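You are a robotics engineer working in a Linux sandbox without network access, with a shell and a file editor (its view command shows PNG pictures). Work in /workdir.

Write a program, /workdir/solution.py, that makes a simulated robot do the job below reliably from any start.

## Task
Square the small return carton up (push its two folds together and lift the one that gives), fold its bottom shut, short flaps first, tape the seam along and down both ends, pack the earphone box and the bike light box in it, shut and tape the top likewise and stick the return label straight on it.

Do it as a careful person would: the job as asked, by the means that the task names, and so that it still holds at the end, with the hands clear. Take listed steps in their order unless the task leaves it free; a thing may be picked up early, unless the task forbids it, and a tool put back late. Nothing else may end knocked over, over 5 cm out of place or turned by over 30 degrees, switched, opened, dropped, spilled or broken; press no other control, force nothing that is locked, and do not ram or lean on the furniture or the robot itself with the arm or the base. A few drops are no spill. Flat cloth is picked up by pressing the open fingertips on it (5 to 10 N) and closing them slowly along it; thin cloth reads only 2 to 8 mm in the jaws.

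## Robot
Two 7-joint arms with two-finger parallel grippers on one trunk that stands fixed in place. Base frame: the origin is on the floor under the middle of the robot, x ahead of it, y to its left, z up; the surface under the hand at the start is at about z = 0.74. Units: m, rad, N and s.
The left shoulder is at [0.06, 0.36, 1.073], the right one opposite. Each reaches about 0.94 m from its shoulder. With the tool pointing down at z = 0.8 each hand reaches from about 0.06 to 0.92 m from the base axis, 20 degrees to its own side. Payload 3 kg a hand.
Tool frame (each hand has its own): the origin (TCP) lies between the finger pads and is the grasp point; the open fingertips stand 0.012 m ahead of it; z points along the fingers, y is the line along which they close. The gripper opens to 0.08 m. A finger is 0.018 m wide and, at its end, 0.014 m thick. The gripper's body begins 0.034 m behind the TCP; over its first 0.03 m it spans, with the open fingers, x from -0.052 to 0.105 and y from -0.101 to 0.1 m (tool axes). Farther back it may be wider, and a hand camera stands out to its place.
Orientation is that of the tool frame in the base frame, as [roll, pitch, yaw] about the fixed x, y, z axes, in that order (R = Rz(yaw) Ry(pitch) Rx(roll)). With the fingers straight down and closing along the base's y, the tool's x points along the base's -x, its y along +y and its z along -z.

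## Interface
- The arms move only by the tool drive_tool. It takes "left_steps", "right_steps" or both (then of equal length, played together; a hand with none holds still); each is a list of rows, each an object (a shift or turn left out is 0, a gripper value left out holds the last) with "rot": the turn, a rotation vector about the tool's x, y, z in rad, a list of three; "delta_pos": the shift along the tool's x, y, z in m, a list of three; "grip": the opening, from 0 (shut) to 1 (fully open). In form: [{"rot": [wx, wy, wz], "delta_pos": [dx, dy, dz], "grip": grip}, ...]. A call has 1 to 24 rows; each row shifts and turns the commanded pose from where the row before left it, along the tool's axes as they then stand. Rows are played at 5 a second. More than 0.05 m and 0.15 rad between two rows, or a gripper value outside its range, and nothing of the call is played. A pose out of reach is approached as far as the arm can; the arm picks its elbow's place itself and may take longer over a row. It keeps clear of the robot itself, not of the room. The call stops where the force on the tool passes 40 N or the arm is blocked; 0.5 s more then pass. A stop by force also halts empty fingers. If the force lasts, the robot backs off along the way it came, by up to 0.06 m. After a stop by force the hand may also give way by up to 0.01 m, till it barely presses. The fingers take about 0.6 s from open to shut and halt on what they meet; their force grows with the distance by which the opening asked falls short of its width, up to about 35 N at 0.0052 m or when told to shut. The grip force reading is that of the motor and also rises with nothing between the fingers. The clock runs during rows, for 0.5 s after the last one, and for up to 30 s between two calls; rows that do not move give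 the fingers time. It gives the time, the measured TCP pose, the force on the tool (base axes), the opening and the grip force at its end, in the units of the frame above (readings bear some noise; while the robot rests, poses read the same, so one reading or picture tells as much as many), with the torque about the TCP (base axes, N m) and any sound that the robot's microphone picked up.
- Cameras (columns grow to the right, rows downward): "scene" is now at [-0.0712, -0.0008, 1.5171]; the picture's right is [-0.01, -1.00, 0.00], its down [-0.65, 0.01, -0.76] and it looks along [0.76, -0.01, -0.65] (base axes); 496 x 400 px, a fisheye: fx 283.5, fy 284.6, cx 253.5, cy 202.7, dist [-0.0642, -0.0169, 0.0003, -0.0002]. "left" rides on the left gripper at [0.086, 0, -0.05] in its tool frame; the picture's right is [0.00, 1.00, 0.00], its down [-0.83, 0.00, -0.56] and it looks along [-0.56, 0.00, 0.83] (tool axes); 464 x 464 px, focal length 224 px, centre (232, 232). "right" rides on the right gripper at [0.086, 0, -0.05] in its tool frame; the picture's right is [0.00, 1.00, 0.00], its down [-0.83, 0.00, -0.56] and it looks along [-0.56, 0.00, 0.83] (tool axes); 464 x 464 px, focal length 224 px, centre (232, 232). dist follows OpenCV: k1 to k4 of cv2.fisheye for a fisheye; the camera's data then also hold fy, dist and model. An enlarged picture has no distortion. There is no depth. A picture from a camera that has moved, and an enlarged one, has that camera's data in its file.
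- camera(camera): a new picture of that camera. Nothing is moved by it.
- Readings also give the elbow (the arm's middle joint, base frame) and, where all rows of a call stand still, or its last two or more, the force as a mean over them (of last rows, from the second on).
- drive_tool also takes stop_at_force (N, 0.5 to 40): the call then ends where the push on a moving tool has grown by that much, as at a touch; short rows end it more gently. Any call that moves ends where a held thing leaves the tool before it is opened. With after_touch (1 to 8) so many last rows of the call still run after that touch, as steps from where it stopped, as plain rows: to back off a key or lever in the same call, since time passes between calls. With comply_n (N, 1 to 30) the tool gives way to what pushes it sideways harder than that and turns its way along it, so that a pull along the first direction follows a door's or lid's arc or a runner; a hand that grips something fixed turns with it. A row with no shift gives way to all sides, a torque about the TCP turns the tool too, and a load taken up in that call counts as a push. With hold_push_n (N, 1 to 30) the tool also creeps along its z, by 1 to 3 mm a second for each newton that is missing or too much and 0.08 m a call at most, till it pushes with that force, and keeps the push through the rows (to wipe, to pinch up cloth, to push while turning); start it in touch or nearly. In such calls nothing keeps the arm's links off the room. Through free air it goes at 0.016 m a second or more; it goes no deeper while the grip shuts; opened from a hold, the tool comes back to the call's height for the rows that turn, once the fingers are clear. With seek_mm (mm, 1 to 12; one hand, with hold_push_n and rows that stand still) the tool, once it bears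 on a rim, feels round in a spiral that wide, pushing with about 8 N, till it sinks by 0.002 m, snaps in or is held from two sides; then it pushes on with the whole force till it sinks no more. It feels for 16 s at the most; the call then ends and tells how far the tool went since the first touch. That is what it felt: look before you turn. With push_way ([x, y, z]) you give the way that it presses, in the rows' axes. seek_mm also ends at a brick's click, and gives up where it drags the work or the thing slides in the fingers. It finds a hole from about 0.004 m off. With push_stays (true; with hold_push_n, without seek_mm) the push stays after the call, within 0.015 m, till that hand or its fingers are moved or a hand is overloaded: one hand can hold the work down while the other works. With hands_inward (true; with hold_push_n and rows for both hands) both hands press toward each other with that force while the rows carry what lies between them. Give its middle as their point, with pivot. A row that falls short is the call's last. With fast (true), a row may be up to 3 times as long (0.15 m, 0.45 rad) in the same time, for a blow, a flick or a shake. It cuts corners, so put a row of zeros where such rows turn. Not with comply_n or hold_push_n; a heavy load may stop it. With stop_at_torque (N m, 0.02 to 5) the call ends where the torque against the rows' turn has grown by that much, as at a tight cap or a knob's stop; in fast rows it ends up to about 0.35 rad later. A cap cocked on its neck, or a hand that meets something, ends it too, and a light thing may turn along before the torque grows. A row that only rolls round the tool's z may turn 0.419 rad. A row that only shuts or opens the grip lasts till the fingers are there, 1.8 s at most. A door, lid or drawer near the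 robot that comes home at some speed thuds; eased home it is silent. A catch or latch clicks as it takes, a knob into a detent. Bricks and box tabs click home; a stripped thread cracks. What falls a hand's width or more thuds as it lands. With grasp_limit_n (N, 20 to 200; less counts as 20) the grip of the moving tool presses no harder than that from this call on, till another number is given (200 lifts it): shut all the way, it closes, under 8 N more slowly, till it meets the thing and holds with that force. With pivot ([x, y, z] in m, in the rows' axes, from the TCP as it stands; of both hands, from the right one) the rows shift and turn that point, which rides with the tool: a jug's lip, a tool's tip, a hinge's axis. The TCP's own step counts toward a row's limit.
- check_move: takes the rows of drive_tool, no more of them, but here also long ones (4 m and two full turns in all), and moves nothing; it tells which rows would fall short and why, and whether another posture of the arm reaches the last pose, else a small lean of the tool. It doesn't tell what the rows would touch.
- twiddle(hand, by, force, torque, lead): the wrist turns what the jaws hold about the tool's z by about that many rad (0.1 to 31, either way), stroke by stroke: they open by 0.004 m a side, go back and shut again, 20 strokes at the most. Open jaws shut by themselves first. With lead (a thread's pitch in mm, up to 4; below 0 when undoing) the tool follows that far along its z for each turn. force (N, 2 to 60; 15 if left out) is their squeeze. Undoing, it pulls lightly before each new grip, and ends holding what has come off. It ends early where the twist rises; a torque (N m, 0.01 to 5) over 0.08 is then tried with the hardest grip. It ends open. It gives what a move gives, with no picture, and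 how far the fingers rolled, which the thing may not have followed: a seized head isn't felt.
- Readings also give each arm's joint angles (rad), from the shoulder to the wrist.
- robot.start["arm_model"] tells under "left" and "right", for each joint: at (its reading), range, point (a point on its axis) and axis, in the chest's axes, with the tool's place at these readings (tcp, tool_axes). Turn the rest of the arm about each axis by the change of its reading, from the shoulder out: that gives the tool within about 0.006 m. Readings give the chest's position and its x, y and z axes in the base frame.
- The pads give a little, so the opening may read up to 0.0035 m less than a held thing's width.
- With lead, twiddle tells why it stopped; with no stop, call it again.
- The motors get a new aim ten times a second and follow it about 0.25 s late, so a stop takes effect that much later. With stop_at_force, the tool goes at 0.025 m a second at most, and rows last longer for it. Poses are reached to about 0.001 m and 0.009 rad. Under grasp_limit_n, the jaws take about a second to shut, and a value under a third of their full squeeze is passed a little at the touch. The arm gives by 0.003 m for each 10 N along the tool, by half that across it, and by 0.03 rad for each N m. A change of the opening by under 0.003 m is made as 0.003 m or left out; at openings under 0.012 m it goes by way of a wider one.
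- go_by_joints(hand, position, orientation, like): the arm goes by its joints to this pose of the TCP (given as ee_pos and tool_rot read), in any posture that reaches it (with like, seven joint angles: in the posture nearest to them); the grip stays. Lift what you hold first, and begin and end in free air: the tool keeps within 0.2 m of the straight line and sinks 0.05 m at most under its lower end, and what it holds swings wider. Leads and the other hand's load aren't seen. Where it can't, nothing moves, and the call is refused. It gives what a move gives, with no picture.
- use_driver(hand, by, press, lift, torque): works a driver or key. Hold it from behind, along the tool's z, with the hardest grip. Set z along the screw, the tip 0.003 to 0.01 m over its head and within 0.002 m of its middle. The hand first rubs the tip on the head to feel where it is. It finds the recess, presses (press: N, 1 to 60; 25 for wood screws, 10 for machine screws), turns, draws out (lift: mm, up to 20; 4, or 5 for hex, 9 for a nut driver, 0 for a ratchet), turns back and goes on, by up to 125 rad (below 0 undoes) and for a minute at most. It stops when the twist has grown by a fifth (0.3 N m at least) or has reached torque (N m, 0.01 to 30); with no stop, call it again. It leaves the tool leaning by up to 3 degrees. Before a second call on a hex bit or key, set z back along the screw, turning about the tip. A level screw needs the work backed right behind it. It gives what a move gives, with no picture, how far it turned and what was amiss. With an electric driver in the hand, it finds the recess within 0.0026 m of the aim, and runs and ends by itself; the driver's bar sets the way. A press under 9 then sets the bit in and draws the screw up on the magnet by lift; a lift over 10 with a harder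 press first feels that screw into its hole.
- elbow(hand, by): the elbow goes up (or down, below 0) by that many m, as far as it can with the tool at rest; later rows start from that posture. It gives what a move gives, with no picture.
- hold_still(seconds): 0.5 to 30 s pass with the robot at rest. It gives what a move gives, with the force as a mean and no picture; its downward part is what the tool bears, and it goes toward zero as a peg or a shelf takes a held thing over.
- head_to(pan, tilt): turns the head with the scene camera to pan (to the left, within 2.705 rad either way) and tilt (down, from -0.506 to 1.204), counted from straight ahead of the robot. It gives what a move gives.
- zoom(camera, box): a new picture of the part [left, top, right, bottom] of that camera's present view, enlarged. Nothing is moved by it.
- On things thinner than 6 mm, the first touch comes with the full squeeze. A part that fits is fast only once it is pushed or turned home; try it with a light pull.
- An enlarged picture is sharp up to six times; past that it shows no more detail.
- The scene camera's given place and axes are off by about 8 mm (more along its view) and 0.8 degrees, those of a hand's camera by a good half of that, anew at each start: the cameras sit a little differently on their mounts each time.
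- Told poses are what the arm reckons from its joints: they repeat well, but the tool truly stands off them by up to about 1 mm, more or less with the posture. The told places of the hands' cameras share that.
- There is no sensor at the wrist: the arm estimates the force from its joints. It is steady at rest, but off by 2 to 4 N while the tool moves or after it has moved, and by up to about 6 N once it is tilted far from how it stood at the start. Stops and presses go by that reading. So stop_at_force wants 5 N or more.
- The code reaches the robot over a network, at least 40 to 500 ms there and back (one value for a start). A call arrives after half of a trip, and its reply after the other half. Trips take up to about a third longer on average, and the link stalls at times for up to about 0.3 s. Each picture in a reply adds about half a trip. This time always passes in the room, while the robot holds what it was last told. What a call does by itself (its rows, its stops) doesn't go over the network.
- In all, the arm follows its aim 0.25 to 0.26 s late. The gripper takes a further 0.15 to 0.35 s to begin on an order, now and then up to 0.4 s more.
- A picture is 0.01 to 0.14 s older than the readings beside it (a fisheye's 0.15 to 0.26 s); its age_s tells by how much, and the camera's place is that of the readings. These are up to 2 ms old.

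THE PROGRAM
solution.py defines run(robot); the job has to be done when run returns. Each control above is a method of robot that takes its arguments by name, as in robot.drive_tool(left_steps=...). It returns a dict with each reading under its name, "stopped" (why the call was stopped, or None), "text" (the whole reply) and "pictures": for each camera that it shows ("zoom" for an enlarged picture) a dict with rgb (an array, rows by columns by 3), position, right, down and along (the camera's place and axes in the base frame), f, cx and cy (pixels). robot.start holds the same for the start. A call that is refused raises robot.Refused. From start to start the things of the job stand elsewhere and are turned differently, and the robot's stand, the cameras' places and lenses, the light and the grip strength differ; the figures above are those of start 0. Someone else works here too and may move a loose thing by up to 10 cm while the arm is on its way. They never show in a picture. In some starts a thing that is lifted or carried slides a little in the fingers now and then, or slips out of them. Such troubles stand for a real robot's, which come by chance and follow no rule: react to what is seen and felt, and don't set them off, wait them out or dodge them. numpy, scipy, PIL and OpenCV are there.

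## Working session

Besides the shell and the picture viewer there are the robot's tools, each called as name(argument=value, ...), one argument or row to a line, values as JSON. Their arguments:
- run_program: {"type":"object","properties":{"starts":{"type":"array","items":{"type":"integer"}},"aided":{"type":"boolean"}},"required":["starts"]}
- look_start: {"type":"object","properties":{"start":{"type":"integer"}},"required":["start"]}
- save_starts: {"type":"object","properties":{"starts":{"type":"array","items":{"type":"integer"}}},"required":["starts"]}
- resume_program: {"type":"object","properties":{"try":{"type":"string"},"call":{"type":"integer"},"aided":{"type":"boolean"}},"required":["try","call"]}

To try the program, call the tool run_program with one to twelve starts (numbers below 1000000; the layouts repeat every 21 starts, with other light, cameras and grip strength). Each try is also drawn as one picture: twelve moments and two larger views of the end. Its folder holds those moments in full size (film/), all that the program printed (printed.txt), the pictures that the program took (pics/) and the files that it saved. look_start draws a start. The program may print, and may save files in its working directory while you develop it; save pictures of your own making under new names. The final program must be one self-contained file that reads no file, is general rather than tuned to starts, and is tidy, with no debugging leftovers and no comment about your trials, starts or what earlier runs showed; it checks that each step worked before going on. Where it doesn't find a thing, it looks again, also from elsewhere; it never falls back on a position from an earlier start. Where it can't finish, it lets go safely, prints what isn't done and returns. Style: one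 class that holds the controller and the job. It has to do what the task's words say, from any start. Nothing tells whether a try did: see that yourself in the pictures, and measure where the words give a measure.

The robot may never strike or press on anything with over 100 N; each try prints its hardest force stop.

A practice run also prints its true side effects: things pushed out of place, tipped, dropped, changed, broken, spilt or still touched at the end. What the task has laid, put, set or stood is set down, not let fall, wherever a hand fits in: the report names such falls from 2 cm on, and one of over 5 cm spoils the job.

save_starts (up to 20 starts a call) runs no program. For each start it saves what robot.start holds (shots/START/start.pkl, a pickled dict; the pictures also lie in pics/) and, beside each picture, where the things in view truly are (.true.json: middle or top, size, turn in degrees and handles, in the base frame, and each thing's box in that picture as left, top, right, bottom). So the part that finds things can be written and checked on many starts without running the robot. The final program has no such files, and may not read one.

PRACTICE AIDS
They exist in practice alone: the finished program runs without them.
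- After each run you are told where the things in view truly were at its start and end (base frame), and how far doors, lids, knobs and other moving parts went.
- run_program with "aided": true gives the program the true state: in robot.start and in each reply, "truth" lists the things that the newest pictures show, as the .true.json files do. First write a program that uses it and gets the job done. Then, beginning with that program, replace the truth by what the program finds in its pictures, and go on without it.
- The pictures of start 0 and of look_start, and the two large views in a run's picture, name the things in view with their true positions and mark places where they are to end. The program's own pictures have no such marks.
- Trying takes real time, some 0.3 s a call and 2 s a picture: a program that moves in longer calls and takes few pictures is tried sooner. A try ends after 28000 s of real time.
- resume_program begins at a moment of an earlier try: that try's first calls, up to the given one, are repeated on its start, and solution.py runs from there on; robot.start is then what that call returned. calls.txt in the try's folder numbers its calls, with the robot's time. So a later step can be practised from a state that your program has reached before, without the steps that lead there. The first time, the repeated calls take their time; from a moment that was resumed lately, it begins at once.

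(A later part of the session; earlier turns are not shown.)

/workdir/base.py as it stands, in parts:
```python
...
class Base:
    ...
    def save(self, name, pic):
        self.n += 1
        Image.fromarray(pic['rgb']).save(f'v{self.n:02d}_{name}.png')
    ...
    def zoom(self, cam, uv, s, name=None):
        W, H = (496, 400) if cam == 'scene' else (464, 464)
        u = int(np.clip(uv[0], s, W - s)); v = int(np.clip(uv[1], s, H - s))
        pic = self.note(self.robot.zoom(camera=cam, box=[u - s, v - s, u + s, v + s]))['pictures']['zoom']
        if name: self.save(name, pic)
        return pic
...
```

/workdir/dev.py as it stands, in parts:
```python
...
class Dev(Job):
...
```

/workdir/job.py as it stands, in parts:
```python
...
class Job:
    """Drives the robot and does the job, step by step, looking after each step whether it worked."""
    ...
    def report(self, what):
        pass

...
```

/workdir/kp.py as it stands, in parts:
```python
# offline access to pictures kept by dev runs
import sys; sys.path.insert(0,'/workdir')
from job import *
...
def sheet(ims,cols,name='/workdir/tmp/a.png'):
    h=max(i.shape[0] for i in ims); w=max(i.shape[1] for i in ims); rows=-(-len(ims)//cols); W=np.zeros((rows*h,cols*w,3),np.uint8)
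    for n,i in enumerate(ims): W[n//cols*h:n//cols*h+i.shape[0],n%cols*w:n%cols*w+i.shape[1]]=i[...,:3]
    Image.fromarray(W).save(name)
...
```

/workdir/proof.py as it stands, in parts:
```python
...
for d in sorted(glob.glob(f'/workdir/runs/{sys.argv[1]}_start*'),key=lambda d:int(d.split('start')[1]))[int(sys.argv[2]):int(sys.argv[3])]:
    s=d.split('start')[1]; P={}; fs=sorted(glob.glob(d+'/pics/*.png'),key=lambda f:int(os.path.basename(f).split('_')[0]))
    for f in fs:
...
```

```bash
cd /workdir && python3 - <<'E'
import sys; sys.path.insert(0,'/workdir')
from kp import *
import json
ims=[]
d='/workdir/runs/095_start901234'
fs=sorted(glob.glob(d+'/pics/*left*.png'),key=lambda f:int(os.path.basename(f).split('_')[0]))
print(len(fs))
for f in fs:
    im=np.asarray(Image.open(f).convert('RGB'))[30:330,82:382]
    im=(255*(im/max(np.percentile(im,99),1)).clip(0,1)**.7).astype(np.uint8)
    im=cv2.resize(im,(150,150),interpolation=cv2.INTER_AREA).copy(); cv2.putText(im,os.path.basename(f)[:3],(3,13),0,.45,(255,255,0),1); ims.append(im)
sheet(ims,9)
E
```

```text
49
```

View /workdir/tmp/a.png

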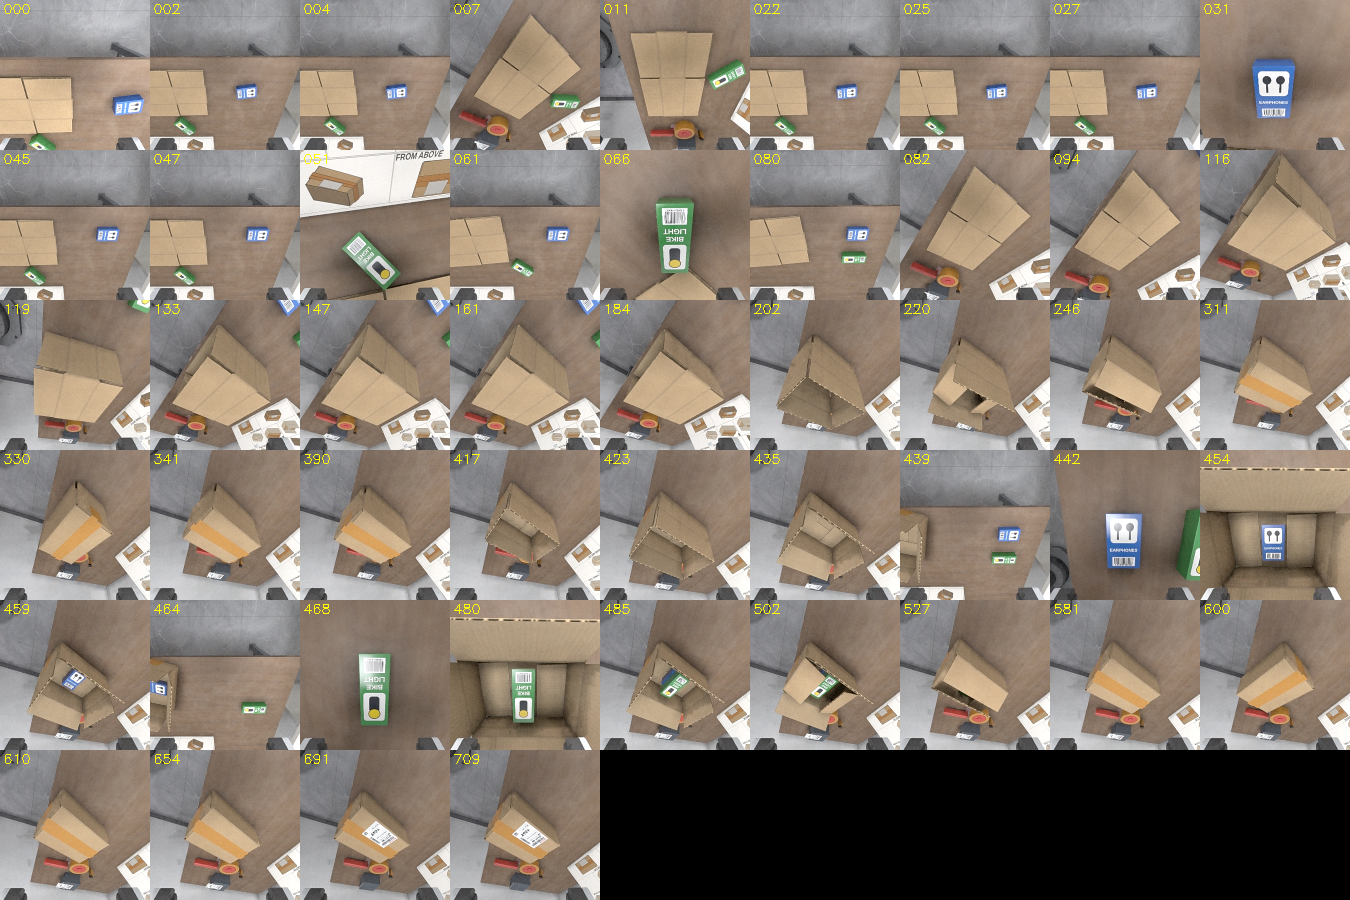

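```bash
cd /workdir && sed -n 650,696p solution.py && sed -n 716,730p solution.py && sed -n 816,922p solution.py && sed -n 78,182p runs/095_start901234/calls.txt | paste - - - - | column -t | cut -c1-170
```

```text
                return found
        raise Trouble('the %s does not stay in its place' % kind)

    def view_carton(self, azimuth):
        """Takes pictures of the carton from the left and the right, each from an azimuth counted from straight ahead."""
        distance, slant = (0.46, 34) if self.stance == 'flat' else (0.42, 42)
        middle = 0 if self.stance in ('flat', 'lying') else self.work_place().yaw
        poses = {}
        for hand in HANDS:
            side = middle + SIDE[hand] * azimuth
            camera = self.carton.point(up(self.rim - 0.04)) + distance * rz(side) @ vec(sin(slant), 0, cos(slant))
            poses[hand] = camera - down(side, 26 - slant) @ CAMERA, down(side, 26 - slant), 0.08
        self.both(poses, rest=2, slack=1.0)
        self.pictures = [self.picture(hand) for hand in HANDS]

    def match_carton(self, pictures, states):
        """The quality, place, shear and state (stance, flaps) that fit pictures best; what is expected is favoured."""
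        likes = [likeness(picture, 'carton') for picture in pictures]

        def match(state, guess, favour):
            views = [(picture, like, carton_shape(*state)) for picture, like in zip(pictures, likes)]
            (x, y, yaw, shear), quality = fit(views, guess, (0.02, 0.02, 8, 3), (0.04, 0.03, 0.02, 0.012, 0.008, 0.005, 0.004), 0.02)
            return quality + favour + 0.03 * (state == states[0]), frame(x, y, wrap(yaw, 180, self.carton.yaw)), shear, state

        def places(state, shear):
            return spots(pictures, 'carton', lambda *place: carton_shape(*state)(*place, shear), RIMS[state[0]] - 0.04, 180)[::3]

        forms = [(state, shear) for state in states for shear in ((0, -45, -80) if state[0] == 'lying' else (0,))]
        matches = [match(state, (self.carton.x, self.carton.y, self.carton.yaw, shear), 0) for state, shear in forms]
        if max(found[0] for found in matches) < 0.65:
            matches += [match(state, (*place, shear), -0.06) for state, shear in forms for _, place in places(state, shear)]
        return max(matches, key=lambda found: found[0])

    def find_carton(self, *states):
        """Finds where the carton is and which of some states it is in; the first is the expected one."""
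        self.attempt(self.park, *HANDS)
        for azimuth, least in ((130, 0.5), (105, 0.42), (140, 0.4), (120, 0.35)):
            if not self.attempt(self.view_carton, azimuth):
                continue
            quality, place, shear, state = self.match_carton(self.pictures, states or [(self.stance, self.flaps)])
            if quality > least:
                in_full_view = close(place, self.carton, 0.05, 360)
                self.carton, self.shear, (self.stance, self.flaps) = place, shear, state
                if in_full_view:
                    return
        raise Trouble('the carton is not to be seen')

    # ---------------------------------------------------------------- places

    def squaring_place(self):
        return frame(0.655, max(0.035, self.gun_home.y + 0.32), 0)

    def work_place(self):
        """Where the carton is folded and taped: clear of the gun, its seam toward the right arm."""
        y = np.clip(self.gun_home.y + 0.22, 0.0, 0.09)
        return frame(0.64 - 0.15 * y, y, -18 + 75 * y)

    def box_row(self):
        return max(0.445, self.squaring_place().y + 0.33)

    def at(self, x, y, z, axes, opening=None):
        """A pose given along the carton's seam, across it and above the hinges of its long flaps."""
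    # ---------------------------------------------------------------- squaring

    def slide_flat(self):
        """Presses on the flat carton with both hands and slides it square in front of the robot."""
        start, goal = self.carton, self.squaring_place()

        def hands(place, height):
            return {hand: pressing(hand, place.point(vec(-0.02, 0.125 * SIDE[hand], TABLE + 2 * CARD + height)), 90 * SIDE[hand])
                    for hand in HANDS}

        aside = frame(start.x, max(start.y, 0.3 * start.y + 0.7 * goal.y), start.yaw)
        self.both(hands(start, 0.17), hands(start, 0.015))
        self.both(hands(start, -0.002), step=0.005, rest=2)
        self.both(*[hands(between(aside, goal, share), -0.002) for share in np.linspace(0, 1, 6)], step=0.012, rest=1)
        self.both(hands(goal, 0.08), step=0.02)
        self.carton = goal

    def push_folds_together(self):
        """Pushes the two folds together, lifts the right one and bends the tube past square till it stays."""
        first = 2 if self.stance == 'flat' else max(2, 89 + self.shear)
        x, y = self.carton.x, self.carton.y + HALF_W * cos(first)
        tube = min(y, 0.11)

        def base(angle):
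            return np.interp(angle, [max(first, 15), max(first + 6, 48)], [y, tube])

        def right(angle, gap=0.0, height=0.0):
            hinge = vec(x, base(angle) - HALF_L - 2 * HALF_W * cos(angle), TABLE + CARD + 2 * HALF_W * sin(angle))
            return hinge + vec(0, -0.007 - gap, 0.0115 + height), down(-90, np.interp(angle, [84, 88], [-5, 0])), 0.055

        def left(angle, gap=0.0, height=0.0):
            edge = vec(x, base(angle) + HALF_L + 0.0025 + gap, TABLE + height + np.interp(angle, [0, 40, 85], [0.0035, 0.006, 0.028]))
            axes = down(90, -np.interp(angle, [0, 45, 85], [8, 10, 38]))
            return edge - axes @ vec(-0.009, 0, TIP), axes, 0.055

        def hands(angle, gap=None, height=0.0):
            gap = -np.interp(angle, [8, 30, 50], [0.009, 0.002, 0.0]) if gap is None else gap
            return {'left': left(angle, gap, height), 'right': right(angle, gap, height)}

        self.both(hands(first, 0.012, 0.06))
        self.both(hands(first, 0.012, 0.007), step=0.02, rest=1)
        self.both(hands(first, 0.012), hands(first, 0.0), hands(first), step=0.002, rest=1)
        self.stance = 'lying'
        for angles in ([3, 4, 5, 6, 8, 10, 12, 15, 18], range(21, 52, 3), range(54, 85, 3)):
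            self.both(*[hands(max(angle, first)) for angle in angles], rest=2)
        self.go('right', right(88, 0.001, -0.0065), step=0.002, rest=2)
        if self.lag('right')[2] < 0.003:
            raise Trouble('the fold has slipped from the fingers')
        self.go('left', left(85, 0.02, 0.002), step=0.003)
        self.go('left', left(85, 0.05, 0.03), left(85, 0.12, 0.2), self.parked('left'))
        self.go('right', *[right(angle, 0.002, np.interp(angle, [106, 126], [-0.0065, -0.003]))
                           for angle in range(90, 135, 4)], rest=2)
        self.wait(20)
        self.go('right', *[right(angle, 0.002, -0.002) for angle in range(128, 91, -4)])
        self.go('right', right(92, 0.002, 0.01), step=0.003)
        self.shift('right', vec(-0.02, -0.03, 0.1))
        self.carton = frame(x, tube, 0)

    def square_up(self):
        self.find_carton()
        for tries in range(10):
            in_place = self.stance == 'lying' or close(self.carton, self.squaring_place(), 0.02, 2.5)
            self.attempt(self.push_folds_together if in_place else self.slide_flat)
            self.find_carton()
            if self.stance == 'lying' and self.shear > -1 - tries / 2:
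                return
        raise Trouble('the carton does not stay square')

    def lift_tube(self):
        """Takes the lying tube by its upper flap, stands it bottom up and turns it to the work place."""
        start, goal = self.carton, self.work_place()
        half_height = FLAP + WALL / 2
        grasp = vec(0.019 - half_height, 0, HALF_W + CARD / 2)

        def held(place, pitch=0.0, lift=0.0, back=0.0):
            middle = vec(-back, 0, TABLE + half_height * sin(pitch) + (HALF_W + CARD) * cos(pitch) + lift)
            return place.pose(middle + ry(pitch) @ grasp, ry(pitch) @ down(-90) @ rx(90))

        self.go('right', (vec(0.5, -0.05, 1.08), down(200), 0.05))
        self.jump('right', held(start, lift=0.12, back=0.055), [1.32, 0.72, -0.35, 1.93, -1.95, 1.14, 1.19])
        self.go('right', held(start, back=0.055))
        self.go('right', held(start), step=0.015, rest=1)
        self.grip('right', 0.0, limit=30)
        if abs(self.opening('right') - CARD) > 0.0025:
            raise Trouble('the flap is not between the fingers')
        stood, turned = frame(0.6, max(0.06, goal.y + 0.02), 0), frame(goal.x - 0.006, goal.y, goal.yaw - 90)
        path = [held(between(start, stood, pitch / 90), pitch, np.interp(pitch, [0, 10, 30, 90], [0, 0.01, 0.025, 0.02]))
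                for pitch in range(0, 91, 10)]
        path += [held(between(stood, turned, share), 90, 0.02) for share in np.linspace(0.1, 1, 10)]
        self.carton = frame(stood.x, stood.y, 35)
        self.go('right', *path, step=0.02, turn=0.1, rest=1)
        self.go('right', held(turned, 90), step=0.005, rest=2)
        self.grip('right', 0.04)
        self.shift('right', up(0.06), step=0.02)
        self.carton, self.stance = goal, 'bottom up'

    def stand_bottom_up(self):
        for _ in range(4):
            self.attempt(self.lift_tube)
            self.find_carton(*sorted((('bottom up', OPEN), ('lying', OPEN)), key=lambda state: state[0] != self.stance))
            if self.stance == 'bottom up':
                return
        raise Trouble('the carton cannot be stood up')

    # ---------------------------------------------------------------- shifting the standing carton

    def tow(self):bash: column: command not found
```

```bash
cd /workdir && cat mk2.py && python3 - <<'E'
import sys; sys.path.insert(0,'/workdir')
from kp import *
d='/workdir/runs/095_start901234'
fs=sorted(glob.glob(d+'/pics/*.png'),key=lambda f:int(os.path.basename(f).split('_')[0]))
fs=[f for f in fs if 110<int(os.path.basename(f).split('_')[0])<190]
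print([os.path.basename(f) for f in fs])
ims=[]
for f in fs:
    im=np.asarray(Image.open(f).convert('RGB'))[20:340,72:392].copy(); cv2.putText(im,os.path.basename(f),(3,13),0,.45,(255,255,0),1); ims.append(im)
sheet(ims[:12],4)
E
```

```text
import sys, pickle, re
first, last = sys.argv[1:3]
s = open('job.py').read() + open('dev.py').read().replace("FIRST, LAST = 'survey', 'label'", f"FIRST, LAST = {first!r}, {last!r}")
if len(sys.argv) > 3:
    b = open(sys.argv[3], 'rb').read(); s = s.replace('STATE = None', 'STATE = %r' % b); print('resume at call', pickle.loads(b)['calls'])
import os
if os.environ.get('X'): s += open(os.environ['X']).read()
open('solution.py', 'w').write(s); compile(s, 'solution.py', 'exec')
['116_left.png', '117_right.png', '119_left.png', '120_right.png', '133_left.png', '134_right.png', '147_left.png', '148_right.png', '161_left.png', '162_right.png', '184_left.png', '185_right.png']
```

View /workdir/tmp/a.png

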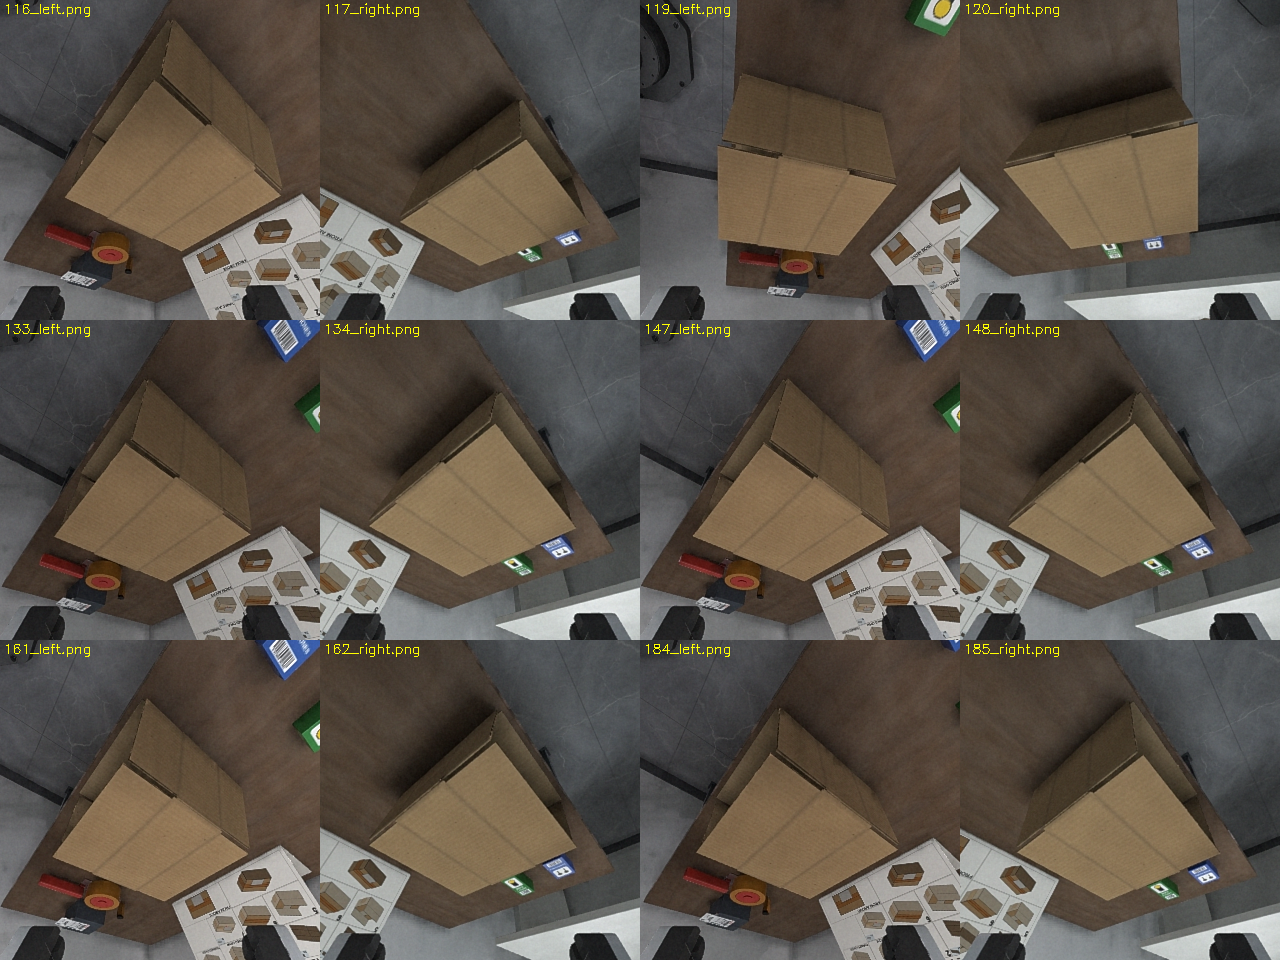

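```bash
cd /workdir && cat dev.py; sed -n 76,175p runs/095_start901234/calls.txt | awk '{printf "%s %s %s | ", $1,$2,substr($4,1,5)} NR%8==0{print ""}'; echo; cat sm.sh; ls runs | tail -3
```

```text
import pickle, traceback, time
from PIL import Image
np.set_printoptions(precision=4, suppress=True, linewidth=200)
FIRST, LAST = 'survey', 'label'
STATE = None
NAMES = ['survey', 'clear', 'square', 'stand', 'fold1', 'tape1', 'turn', 'pack', 'fold2', 'tape2', 'label']


def short_name(t):
    return t['name'].replace('small return carton ', '').replace('small return ', '')


class Spy:
    def __init__(self, robot, dev): self._r, self._d, self.start, self.Refused = robot, dev, robot.start, robot.Refused
    def __getattr__(self, name):
        f = getattr(self._r, name)
        def call(**kw):
            d = self._d
            try: r = f(**kw)
            except self.Refused as e:
                d.log('   !! refused', name, str(e)[:200]); raise
            d.calls += 1
            for t in r.get('truth') or []: d.truth[short_name(t)] = dict(t, call=d.calls)
            print('###', d.calls, name, {k: (v if not k.endswith('steps') else len(v)) for k, v in kw.items()}, '\n', r['text'][:1500], file=d.text, flush=True)
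            if 'right_elbow' in r: d.elbow = min(d.elbow, (r['right_elbow'][1], d.calls))
            for l in r['text'].split('\n'):
                if 'reach' in l or 'stopped' in l or 'thud' in l or 'left the' in l: d.log('   !!', d.calls, l[:260])
            return r
        return call


class Dev(Job):
    def __init__(self, robot):
        self.calls, self.truth, self.elbow, self.out = 0, {}, (0, 0), open('log.txt', 'w'); self.text = open('text.txt', 'w')
        self.kept = []
        super().__init__(Spy(robot, self))
        for t in robot.start.get('truth') or []: self.truth[short_name(t)] = dict(t, call=0)
    def log(self, *a): print(*a, file=self.out, flush=True)
    def fresh(self, back): return {k: t for k, t in self.truth.items() if t['call'] > self.calls - back}
    def picture(self, hand):
        p = super().picture(hand)
        self.kept.append(dict({k: v for k, v in vars(p).items() if k != 'rgb'}, call=self.calls, hand=hand, carton=(self.carton.x, self.carton.y, self.carton.yaw), stance=self.stance, flaps=self.flaps, truth=self.fresh(1)))
        Image.fromarray(p.rgb.astype(np.uint8)).save(f'k{self.calls:04d}.png')
        pickle.dump(self.kept, open('kept.pkl', 'wb'))
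        return p
    def attempt(self, action, *args):
        self.log(f"  > {action.__name__} {args if args and not hasattr(args[0], 'yaw') else ''} #{self.calls}")
        def wrapped(*a):
            try: action(*a)
            except self.mishaps as m:
                self.log('   !! MISHAP', m, [f.name for f in traceback.extract_tb(m.__traceback__)][1:]); raise
        return super().attempt(wrapped, *args)
    def true_carton(self, T):
        c = self.carton; rows = []; yaws = []
        for k, t in T.items():
            if k.endswith('flap'):
                p = c.local(np.array(t['pivot']))[:2]
                N = [vec(0, .075), vec(0, -.075)] if k.split()[0] in ('front', 'back') else [vec(.11, 0), vec(-.11, 0)]
                n = min(N, key=lambda n: np.linalg.norm(n - p)); rows.append((n, p))
                yaws.append((k.split()[0] in ('front', 'back'), wrap(np.degrees(np.arctan2(t['axis'][1], t['axis'][0])) - c.yaw, 90)))
        if not rows: return ''
        th = np.mean([y for l, y in yaws if l] or [y for l, y in yaws]); R = rz(th)[:2, :2]
        return f"d{(np.mean([p - R @ n for n, p in rows], 0) * 1000).round(1)} {th:.1f}"
    def report(self, what):
        s = f"[{self.now['clock']:.0f} #{self.calls}] {what}:"
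        word = what.split()[0]
        if word == 'see':
            kind = ' '.join(what.split()[1:-3]); name = {'tape gun': 'red tape gun', 'label': 'return label'}.get(kind, kind)
            if kind in self.things:
                e = self.things[kind]; s += f" ({e.x:.3f} {e.y:.3f} {e.yaw:.1f})"; t = self.fresh(1).get(name)
                if t: s += f" d{((vec(*t['centre'][:2]) - e.origin[:2]) * 1000).round(1)} {wrap(t['yaw'] - e.yaw, 90):.1f} tilt {t.get('tilt')} z {t['centre'][2]}"
        elif word == 'found':
            T = self.fresh(2); c = self.carton
            s += f" ({c.x:.3f} {c.y:.3f} {c.yaw:.1f}) | " + ' '.join(f"{k[0]}{k.split()[1][0]}={t['now']:g}" for k, t in sorted(T.items()) if 'now' in t and abs(t['now']) > 2.5 and k not in ('back wall', 'right wall'))
            if self.stance in ('bottom up', 'upright'): s += ' | ' + self.true_carton(T)
            elif 'back wall' in T: t = T['back wall']; s += f" | back wall {t['centre']} {np.degrees(np.arctan2(-t['axis'][1], -t['axis'][0])):.1f}"
            if self.stance == 'upright': s += ' ' + str([(np.round(c.local(np.array(T[k]['centre'])), 3).tolist(), T[k]['yaw'], T[k]['tilt']) for k in BOXES if k in T and abs(T[k]['centre'][1] - c.y) < .15])
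        elif word in ('match', 'pads', 'mounts', 'taped', 'packed') or what.startswith('gun slide'):
            pass
        elif what.startswith('label seen'):
            t = self.fresh(2).get('return label')
            if t: s += f" true {(self.label_place().local(np.array(t['centre'])) * 1000).round(1)} {wrap(t['yaw'] - self.carton.yaw, 90):.1f} tilt {t['tilt']} {t.get('foot_top_z')}"
        else:
            A = self.carton.axes
            for h in HANDS:
                if not self.is_parked(h): s += f" {h[0]} e{(self.lag(h) @ A * 1000).round(1)} F{(self.force(h) @ A).round(0)} w{self.opening(h) * 1000:.1f}"
            if 'gripped' in what: s += f" grip {self.now['right_finger_force']} {self.now['left_finger_force']}"
            if word == 'label' and what != 'label pressed':
                self.snap(what.replace(' ', '_'), 'scene', [170, 120, 370, 280]); t = self.fresh(1).get('return label')
                if t: s += f" true {(self.label_place().local(np.array(t['centre'])) * 1000).round(1)} {wrap(t['yaw'] - self.carton.yaw, 90):.1f} tilt {t['tilt']} {t.get('foot_top_z')}"
        self.log(s)
    def snap(self, name, cam='right', box=None):
        r = self.robot.zoom(camera=cam, box=box) if box else self.robot.camera(camera=cam)
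        p = list(r['pictures'].values())[0]
        Image.fromarray(np.asarray(p['rgb'], np.uint8)).save(f'v{self.calls:04d}_{name}.png')
    def end_views(self):
        self.park(*HANDS)
        for hand in HANDS:
            for side, slant, dist in ((self.carton.yaw + 180 - 35 * SIDE[hand], 55, .33), (self.carton.yaw + 50 * SIDE[hand], 50, .3)):
                cam = self.carton.point(up(self.rim - 0.03)) + dist * rz(side) @ vec(sin(slant), 0, cos(slant))
                A = down(side, 32 - slant)
                try:
                    self.go(hand, (self.aim[hand][0] * vec(1, 1, 0) + up(1.12),), (cam - A @ CAMERA, A), rest=2, slack=1.0); self.snap('end', hand)
                except self.mishaps as m: self.log('end view', m)
            self.park(hand)
    def run(self):
        f = lambda p: p and (float(p.x), float(p.y), float(p.yaw), float(p.origin[2]))
        plain = ('stance', 'flaps', 'front_is_left', 'packed', 'taped', 'calls')
        if FIRST != 'survey':
            st = pickle.loads(STATE)
            for k in plain: setattr(self, k, st.get(k, 1))
            self.carton, self.gun_home = frame(*st['carton']), st['gun_home'] and frame(*st['gun_home'])
            self.things = {n: frame(*v) for n, v in st['things'].items()}
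            self.aim = {h: (np.array(p), np.array(R)) for h, (p, R) in st['aim'].items()}
            self.mounts = {h: (np.array(p), np.array(R)) for h, (p, R) in st['mounts'].items()}
            self.rests['tape gun'] = 'flat'
            self.wait(0.5)
        for n, (_, step) in list(zip(NAMES, self.steps()))[NAMES.index(FIRST):NAMES.index(LAST) + 1]:
            self.log('=====', n, 'call', self.calls, 'clock', self.now['clock']); self.elbow = (0, 0)
            try: step()
            except Exception as e:
                self.log(traceback.format_exc()[-900:]); print('FAILED in', n, repr(e)[:200]); self.report('failed'); self.let_go(); return
            self.wait(0.5)
            self.log('elbow', self.elbow)
            st = dict({k: getattr(self, k) for k in plain}, carton=f(self.carton), gun_home=f(self.gun_home), things={k: f(v) for k, v in self.things.items()},
                      aim={h: (p.tolist(), R.tolist()) for h, (p, R) in self.aim.items()}, mounts={h: (p.tolist(), R.tolist()) for h, (p, R) in self.mounts.items()})
            pickle.dump(st, open(f'after_{n}.pkl', 'wb'))
        if LAST == 'label': self.end_views()
        self.log('END', self.now['clock'], time.process_time()); print('DONE up to', LAST)


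def run(robot):
    Dev(robot).run()
76 119.8 drive | 77 119.8 camer | 78 119.9 camer | 79 124.3 drive | 80 125.9 drive | 81 129.7 drive | 82 132.4 drive | 83 135.6 drive | 
84 138.7 drive | 85 140.9 drive | 86 142.8 drive | 87 147.2 drive | 88 150.3 drive | 89 151.5 drive | 90 153.8 drive | 91 156.6 go_by | 
92 158.3 go_by | 93 160.8 drive | 94 160.8 camer | 95 160.9 camer | 96 162.9 drive | 97 162.9 camer | 98 163.0 camer | 99 167.6 drive | 
100 169.1 drive | 101 170.3 drive | 102 173.4 drive | 103 176.9 go_by | 104 178.1 drive | 105 180.0 drive | 106 182.5 go_by | 107 183.3 go_by | 
108 185.8 drive | 109 185.9 camer | 110 185.9 camer | 111 190.6 drive | 112 192.0 drive | 113 193.2 drive | 114 196.2 drive | 115 199.6 go_by | 
116 200.8 drive | 117 202.7 drive | 118 205.2 go_by | 119 205.9 go_by | 120 208.5 drive | 121 208.5 camer | 122 208.6 camer | 123 213.2 drive | 
124 214.7 drive | 125 215.8 drive | 126 218.8 drive | 127 222.3 go_by | 128 223.4 drive | 129 225.4 drive | 130 227.8 go_by | 131 228.6 go_by | 
132 231.1 drive | 133 231.2 camer | 134 231.2 camer | 135 235.9 drive | 136 237.4 drive | 137 240.4 drive | 138 243.1 drive | 139 246.3 drive | 
140 249.4 drive | 141 251.2 drive | 142 252.7 drive | 143 257.1 drive | 144 260.4 drive | 145 281.0 hold_ | 146 283.5 drive | 147 284.9 drive | 
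148 286.2 drive | 149 286.9 drive | 150 287.7 go_by | 151 290.1 go_by | 152 292.5 drive | 153 292.5 camer | 154 292.6 camer | 155 294.4 drive | 
156 297.7 go_by | 157 299.9 drive | 158 301.4 drive | 159 302.8 drive | 160 307.5 drive | 161 312.3 drive | 162 314.1 drive | 163 315.2 drive | 
164 316.4 drive | 165 319.2 drive | 166 320.0 go_by | 167 321.2 go_by | 168 324.6 drive | 169 324.7 camer | 170 324.8 camer | 171 329.3 drive | 
172 330.9 drive | 173 332.8 drive | 174 334.4 drive | 175 336.3 drive | 
#!/bin/bash
for d in runs/$1_start*; do echo "== $d"; grep "=====\|MISHAP\|> [a-z_]*gun[a-z_]* \|> slide_c\|> drag\|> tow\|> push_r\|> lay_\|> put_\|> flip\|taped\|label seen\|thud" $d/log.txt | sed -E "s/ +#[0-9]+$//; s/ \(the readings.*one//; s/; the commanded.*one//; s/^ +//; s/> //; s/'//g; s/===== ([a-z0-9]+).*/|\1/; s/^\[[0-9]+ #[0-9]+\] //; s/stopped in row [0-9]+ //; s/, go, move//; s/the held thing left the tool/SLIP/; s/!! //; s/ +/ /g; s/ tilt.*//; s/taped \[far end, near end, seam\]:/TAPED/" | tr '\n' ';' ; echo; done
095_start70045
095_start81234
095_start901234
```

```bash
cd /workdir && cat > tmp/x_sq.py <<'E'


_find = Job.find_carton
def find_carton(self, *states):
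    _find(self, *states)
    self.report('found %s shear %.1f' % (self.stance, self.shear))
Dev.find_carton = find_carton
E
X=tmp/x_sq.py python3 mk2.py survey stand
```

```text
(no output)
```

run_program(
  starts=[901234,73,4020],
  aided=true,
)

```text
start 901234: the program ran to its end; ended at 223 s after 118 calls; force stops 0; side effects: none; picture: runs/096_start901234/film.png
truly, at the start (base frame, m): earphone box middle [0.667, 0.403, 0.757], turned 8.0 degrees; small return carton inside top [0.653, 0.105, 0.818], turned -90.0 degrees; bike light box middle [0.888, 0.081, 0.76], turned 125.0 degrees; return label middle [0.738, -0.425, 0.815], turned -90.0 degrees; small return carton left bottom flap middle [0.613, 0.14, 0.748], turned to 0.0 degrees (shut 90.0, open 0.0); small return carton front bottom flap middle [0.609, 0.105, 0.742], turned to 0.0 degrees (shut 90.0, open 0.0); small return carton back bottom flap middle [0.609, -0.045, 0.751], turned to 0.0 degrees (shut 90.0, open 0.0); small return carton left wall middle [0.695, 0.14, 0.748], turned to 2.0 degrees (shut 90.0, open 0.0); small return carton back wall middle [0.695, -0.045, 0.751], turned to 178.0 degrees (shut 90.0, open 0.0); red tape gun middle [0.719, -0.262, 0.769], turned 0.0 degrees; small return carton left top flap middle [0.777, 0.14, 0.748], turned to 0.0 degrees (shut 90.0, open 0.0); small return carton front top flap middle [0.781, 0.105, 0.742], turned to 0.0 degrees (shut 90.0, open 0.0); small return carton back top flap middle [0.781, -0.045, 0.751], turned to 0.0 degrees (shut 90.0, open 0.0); label feeder middle [0.771, -0.425, 0.777], turned -90.0 degrees
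truly, at the end (base frame, m): small return carton middle [0.665, 0.072, 0.864], turned 162.0 degrees; earphone box middle [0.63, 0.447, 0.757], turned 0.0 degrees; small return carton inside top [0.641, -0.001, 0.906], turned 162.0 degrees; bike light box middle [0.76, 0.446, 0.76], turned -180.0 degrees; return label middle [0.738, -0.425, 0.815], turned -90.0 degrees; small return carton back bottom flap middle [0.61, -0.072, 0.95], turned to -0.1 degrees (shut 90.0, open 0.0); small return carton front bottom flap middle [0.665, 0.072, 0.95], turned to 0.0 degrees (shut 90.0, open 0.0); small return carton right bottom flap middle [0.531, 0.034, 0.946], turned to -0.0 degrees (shut 90.0, open 0.0); small return carton back wall middle [0.61, -0.072, 0.864], turned to 93.1 degrees (shut 90.0, open 0.0); small return carton right wall middle [0.531, 0.034, 0.864], turned to 86.9 degrees (shut 90.0, open 0.0); small return carton left bottom flap middle [0.744, -0.034, 0.946], turned to 0.0 degrees (shut 90.0, open 0.0); small return carton left wall middle [0.744, -0.034, 0.864], turned to 86.9 degrees (shut 90.0, open 0.0); small return carton right top flap middle [0.531, 0.034, 0.782], turned to 0.0 degrees (shut 90.0, open 0.0); small return carton back top flap middle [0.61, -0.072, 0.778], turned to 0.0 degrees (shut 90.0, open 0.0); small return carton front top flap middle [0.665, 0.072, 0.778], turned to 0.2 degrees (shut 90.0, open 0.0)
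truly, parts that move: small return carton left bottom flap turns from 90 (shut) to 0 (open) degrees: 0 at the start, 0 to 0 on the way, 0 at the end; small return carton front bottom flap turns from 90 (shut) to 0 (open) degrees: 0 at the start, 0 to 0.1 on the way, 0 at the end; small return carton back bottom flap turns from 90 (shut) to 0 (open) degrees: 0 at the start, -2.1 to 0.1 on the way, -0.1 at the end; small return carton left wall turns from 90 (shut) to 0 (open) degrees: 2 at the start, 2 to 135 on the way, 86.9 at the end; small return carton back wall turns from 90 (shut) to 0 (open) degrees: 178 at the start, 45 to 178 on the way, 93.1 at the end; small return carton left top flap turns from 90 (shut) to 0 (open) degrees: 0 at the start, 0 to 0 on the way, -0 at the end; small return carton front top flap turns from 90 (shut) to 0 (open) degrees: 0 at the start, 0 to 0.2 on the way, 0.2 at the end; small return carton back top flap turns from 90 (shut) to 0 (open) degrees: 0 at the start, 0 to 0.1 on the way, 0 at the end
DONE up to stand

start 73: the program ran to its end; ended at 253 s after 119 calls; force stops 0; side effects: none; picture: runs/096_start73/film.png
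truly, at the start (base frame, m): earphone box middle [0.776, 0.346, 0.757], turned -1.0 degrees; small return carton inside top [0.685, 0.118, 0.818], turned -106.0 degrees; bike light box middle [0.922, 0.302, 0.76], turned 164.0 degrees; return label middle [0.749, -0.492, 0.815], turned -74.0 degrees; small return carton right bottom flap middle [0.596, -0.049, 0.744], turned to -0.0 degrees (shut 90.0, open 0.0); small return carton back bottom flap middle [0.602, -0.014, 0.751], turned to 0.0 degrees (shut 90.0, open 0.0); small return carton right wall middle [0.675, -0.072, 0.744], turned to 2.0 degrees (shut 90.0, open 0.0); small return carton back wall middle [0.685, -0.038, 0.751], turned to 178.0 degrees (shut 90.0, open 0.0); red tape gun middle [0.76, -0.252, 0.769], turned 4.0 degrees; small return carton left bottom flap middle [0.656, 0.163, 0.748], turned to 0.0 degrees (shut 90.0, open 0.0); small return carton back top flap middle [0.768, -0.061, 0.751], turned to 0.0 degrees (shut 90.0, open 0.0); small return carton front bottom flap middle [0.643, 0.13, 0.742], turned to 0.0 degrees (shut 90.0, open 0.0); small return carton left wall middle [0.735, 0.14, 0.748], turned to 2.0 degrees (shut 90.0, open 0.0); small return carton left top flap middle [0.815, 0.118, 0.748], turned to 0.0 degrees (shut 90.0, open 0.0)
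truly, at the end (base frame, m): small return carton middle [0.664, 0.071, 0.864], turned 162.0 degrees; earphone box middle [0.63, 0.445, 0.757], turned 0.0 degrees; small return carton inside top [0.641, -0.002, 0.906], turned 162.0 degrees; bike light box middle [0.76, 0.445, 0.76], turned -180.0 degrees; return label middle [0.749, -0.492, 0.815], turned -74.0 degrees; small return carton back bottom flap middle [0.61, -0.074, 0.95], turned to -0.6 degrees (shut 90.0, open 0.0); small return carton front bottom flap middle [0.664, 0.071, 0.95], turned to 0.0 degrees (shut 90.0, open 0.0); small return carton right bottom flap middle [0.531, 0.033, 0.946], turned to 0.0 degrees (shut 90.0, open 0.0); small return carton back wall middle [0.61, -0.073, 0.864], turned to 93.1 degrees (shut 90.0, open 0.0); small return carton right wall middle [0.53, 0.033, 0.864], turned to 86.9 degrees (shut 90.0, open 0.0); small return carton left bottom flap middle [0.744, -0.035, 0.946], turned to -0.0 degrees (shut 90.0, open 0.0); small return carton left wall middle [0.744, -0.035, 0.864], turned to 86.9 degrees (shut 90.0, open 0.0); small return carton right top flap middle [0.531, 0.033, 0.782], turned to -0.0 degrees (shut 90.0, open 0.0); small return carton back top flap middle [0.61, -0.073, 0.778], turned to 0.1 degrees (shut 90.0, open 0.0); small return carton front top flap middle [0.664, 0.071, 0.778], turned to 0.2 degrees (shut 90.0, open 0.0)
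truly, parts that move: small return carton right bottom flap turns from 90 (shut) to 0 (open) degrees: -0 at the start, -0 to -0 on the way, 0 at the end; small return carton back bottom flap turns from 90 (shut) to 0 (open) degrees: 0 at the start, -2.1 to 0.1 on the way, -0.6 at the end; small return carton right wall turns from 90 (shut) to 0 (open) degrees: 2 at the start, 2 to 92.6 on the way, 86.9 at the end; small return carton back wall turns from 90 (shut) to 0 (open) degrees: 178 at the start, 45 to 178 on the way, 93.1 at the end; small return carton left bottom flap turns from 90 (shut) to 0 (open) degrees: 0 at the start, 0 to 0 on the way, -0 at the end; small return carton back top flap turns from 90 (shut) to 0 (open) degrees: 0 at the start, 0 to 0.1 on the way, 0.1 at the end; small return carton front bottom flap turns from 90 (shut) to 0 (open) degrees: 0 at the start, 0 to 0.1 on the way, 0 at the end; small return carton left wall turns from 90 (shut) to 0 (open) degrees: 2 at the start, 2 to 135 on the way, 86.9 at the end
DONE up to stand

start 4020: the program ran to its end; ended at 206 s after 110 calls; force stops 0; side effects: none; picture: runs/096_start4020/film.png
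truly, at the start (base frame, m): small return carton middle [0.695, 0.055, 0.742], turned -90.0 degrees; earphone box middle [0.585, 0.317, 0.757], turned 111.0 degrees; small return carton inside top [0.653, 0.055, 0.818], turned -90.0 degrees; bike light box middle [0.826, 0.333, 0.76], turned -40.0 degrees; return label middle [0.738, -0.475, 0.815], turned -90.0 degrees; small return carton left bottom flap middle [0.613, 0.09, 0.748], turned to 0.0 degrees (shut 90.0, open 0.0); small return carton back bottom flap middle [0.609, -0.095, 0.751], turned to 0.0 degrees (shut 90.0, open 0.0); small return carton front bottom flap middle [0.609, 0.055, 0.742], turned to 0.0 degrees (shut 90.0, open 0.0); small return carton left wall middle [0.695, 0.09, 0.748], turned to 2.0 degrees (shut 90.0, open 0.0); small return carton back wall middle [0.695, -0.095, 0.751], turned to 178.0 degrees (shut 90.0, open 0.0); small return carton left top flap middle [0.777, 0.09, 0.748], turned to 0.0 degrees (shut 90.0, open 0.0); red tape gun middle [0.719, -0.312, 0.769], turned 0.0 degrees; small return carton back top flap middle [0.781, -0.095, 0.751], turned to 0.0 degrees (shut 90.0, open 0.0); small return carton front top flap middle [0.781, 0.055, 0.742], turned to 0.0 degrees (shut 90.0, open 0.0)
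truly, at the end (base frame, m): small return carton middle [0.667, 0.071, 0.864], turned 162.0 degrees; earphone box middle [0.63, 0.447, 0.757], turned -180.0 degrees; small return carton inside top [0.643, -0.002, 0.906], turned 162.0 degrees; bike light box middle [0.76, 0.446, 0.76], turned 0.0 degrees; return label middle [0.738, -0.475, 0.815], turned -90.0 degrees; small return carton back bottom flap middle [0.612, -0.072, 0.95], turned to -0.0 degrees (shut 90.0, open 0.0); small return carton front bottom flap middle [0.667, 0.071, 0.95], turned to 0.0 degrees (shut 90.0, open 0.0); small return carton right bottom flap middle [0.533, 0.034, 0.946], turned to -0.0 degrees (shut 90.0, open 0.0); small return carton back wall middle [0.612, -0.072, 0.864], turned to 93.2 degrees (shut 90.0, open 0.0); small return carton right wall middle [0.533, 0.034, 0.864], turned to 86.8 degrees (shut 90.0, open 0.0); small return carton left bottom flap middle [0.746, -0.036, 0.946], turned to 0.0 degrees (shut 90.0, open 0.0); small return carton left wall middle [0.746, -0.036, 0.864], turned to 86.8 degrees (shut 90.0, open 0.0); small return carton right top flap middle [0.533, 0.034, 0.782], turned to 0.0 degrees (shut 90.0, open 0.0); small return carton back top flap middle [0.612, -0.072, 0.778], turned to 0.1 degrees (shut 90.0, open 0.0); small return carton front top flap middle [0.667, 0.071, 0.778], turned to 0.1 degrees (shut 90.0, open 0.0)
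truly, parts that move: small return carton left bottom flap turns from 90 (shut) to 0 (open) degrees: 0 at the start, 0 to 0 on the way, 0 at the end; small return carton back bottom flap turns from 90 (shut) to 0 (open) degrees: 0 at the start, -2.2 to 0.3 on the way, -0 at the end; small return carton front bottom flap turns from 90 (shut) to 0 (open) degrees: 0 at the start, 0 to 0.1 on the way, 0 at the end; small return carton left wall turns from 90 (shut) to 0 (open) degrees: 2 at the start, 2 to 135 on the way, 86.8 at the end; small return carton back wall turns from 90 (shut) to 0 (open) degrees: 178 at the start, 45 to 178 on the way, 93.2 at the end; small return carton left top flap turns from 90 (shut) to 0 (open) degrees: 0 at the start, 0 to 0 on the way, -0 at the end; small return carton back top flap turns from 90 (shut) to 0 (open) degrees: 0 at the start, 0 to 0.1 on the way, 0.1 at the end; small return carton front top flap turns from 90 (shut) to 0 (open) degrees: 0 at the start, 0 to 0.1 on the way, 0.1 at the end
DONE up to stand
```

```bash
cd /workdir && cat > solution.py <<'E'
import numpy as np
from PIL import Image
def run(robot):
    s = robot.start
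    print({k: s[k] for k in s if any(w in k for w in ('ee_pos', 'ft_force', 'tool_rot', 'torque'))}, s.get('stopped'))
    r = robot.zoom(camera='scene', box=[100, 110, 340, 290])
    Image.fromarray(np.asarray(r['pictures']['zoom']['rgb'], np.uint8)).save('z.png')
    for t in r.get('truth') or []:
        if 'wall' in t['name'] or 'box' in t['name']: print(t['name'], t['centre'], t.get('now'))
E
```

```text
(no output)
```

resume_program(
  try="095_start901234",
  call=88,
  aided=true,
)

```text
start 901234: the program ran to its end; ended at 150 s after 1 calls; force stops 1, the hardest at 40 N; side effects: rt carton right is still touched; rt carton back is still touched; picture: runs/097_start901234/film.png
truly, at the start (base frame, m): earphone box middle [0.667, 0.403, 0.757], turned 8.0 degrees; small return carton inside top [0.653, 0.105, 0.818], turned -90.0 degrees; bike light box middle [0.888, 0.081, 0.76], turned 125.0 degrees; return label middle [0.738, -0.425, 0.815], turned -90.0 degrees; small return carton left bottom flap middle [0.613, 0.14, 0.748], turned to 0.0 degrees (shut 90.0, open 0.0); small return carton front bottom flap middle [0.609, 0.105, 0.742], turned to 0.0 degrees (shut 90.0, open 0.0); small return carton back bottom flap middle [0.609, -0.045, 0.751], turned to 0.0 degrees (shut 90.0, open 0.0); small return carton left wall middle [0.695, 0.14, 0.748], turned to 2.0 degrees (shut 90.0, open 0.0); small return carton back wall middle [0.695, -0.045, 0.751], turned to 178.0 degrees (shut 90.0, open 0.0); red tape gun middle [0.719, -0.262, 0.769], turned 0.0 degrees; small return carton left top flap middle [0.777, 0.14, 0.748], turned to 0.0 degrees (shut 90.0, open 0.0); small return carton front top flap middle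 [0.781, 0.105, 0.742], turned to 0.0 degrees (shut 90.0, open 0.0); small return carton back top flap middle [0.781, -0.045, 0.751], turned to 0.0 degrees (shut 90.0, open 0.0); label feeder middle [0.771, -0.425, 0.777], turned -90.0 degrees
truly, at the end (base frame, m): small return carton middle [0.653, 0.108, 0.742], turned -90.0 degrees; earphone box middle [0.63, 0.447, 0.757], turned 0.0 degrees; small return carton inside top [0.611, 0.108, 0.818], turned -90.0 degrees; bike light box middle [0.759, 0.447, 0.76], turned 180.0 degrees; small return carton right wall middle [0.652, 0.049, 0.798], turned to 134.9 degrees (shut 90.0, open 0.0); small return carton right top flap middle [0.735, 0.049, 0.798], turned to -0.0 degrees (shut 90.0, open 0.0); small return carton right bottom flap middle [0.57, 0.049, 0.798], turned to -0.0 degrees (shut 90.0, open 0.0); small return carton back wall middle [0.653, 0.214, 0.852], turned to 45.1 degrees (shut 90.0, open 0.0); small return carton back top flap middle [0.739, 0.213, 0.851], turned to 0.1 degrees (shut 90.0, open 0.0); small return carton front top flap middle [0.739, 0.107, 0.742], turned to 0.0 degrees (shut 90.0, open 0.0); small return carton back bottom flap middle [0.567, 0.214, 0.851], turned to 0.1 degrees (shut 90.0, open 0.0); small return carton front bottom flap middle [0.566, 0.108, 0.742], turned to 0.0 degrees (shut 90.0, open 0.0); small return carton left wall middle [0.653, 0.272, 0.795], turned to 134.9 degrees (shut 90.0, open 0.0); small return carton left top flap middle [0.735, 0.272, 0.795], turned to 0.0 degrees (shut 90.0, open 0.0); small return carton left bottom flap middle [0.571, 0.272, 0.795], turned to 0.0 degrees (shut 90.0, open 0.0); red tape gun middle [0.719, -0.262,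 0.769], turned 0.0 degrees
truly, parts that move: small return carton left bottom flap turns from 90 (shut) to 0 (open) degrees: 0 at the start, 0 to 0 on the way, 0 at the end; small return carton front bottom flap turns from 90 (shut) to 0 (open) degrees: 0 at the start, 0 to 0.1 on the way, 0 at the end; small return carton back bottom flap turns from 90 (shut) to 0 (open) degrees: 0 at the start, 0 to 0.1 on the way, 0.1 at the end; small return carton left wall turns from 90 (shut) to 0 (open) degrees: 2 at the start, 2 to 134.9 on the way, 134.9 at the end; small return carton back wall turns from 90 (shut) to 0 (open) degrees: 178 at the start, 45.1 to 178 on the way, 45.1 at the end; small return carton left top flap turns from 90 (shut) to 0 (open) degrees: 0 at the start, 0 to 0 on the way, 0 at the end; small return carton front top flap turns from 90 (shut) to 0 (open) degrees: 0 at the start, 0 to 0.1 on the way, 0 at the end; small return carton back top flap turns from 90 (shut) to 0 (open) degrees: 0 at the start, 0 to 0.1 on the way, 0.1 at the end
{'left_ee_pos': [0.4993, 0.2995, 1.1589], 'left_tool_rot': [3.135, 0.002, -3.138], 'left_ft_force': [0.4, -1.1, -0.4], 'left_torque': [0.19, -0.06, -0.09], 'right_ee_pos': [0.6563, 0.0937, 0.8643], 'right_tool_rot': [-3.142, 0.002, -1.572], 'right_ft_force': [0.0, 0.7, -0.7], 'right_torque': [-0.05, 0.02, 0.01]} stopped in row 14 (right hand): the force on the tool passed its limit at 40 N (the readings are from after the stop); the commanded pose is now the measured one
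earphone box [0.63, 0.447, 0.757] None
bike light box [0.759, 0.447, 0.76] None
small return carton right wall [0.652, 0.049, 0.798] 134.9
small return carton back wall [0.653, 0.214, 0.852] 45.1
small return carton left wall [0.653, 0.272, 0.795] 134.9
```

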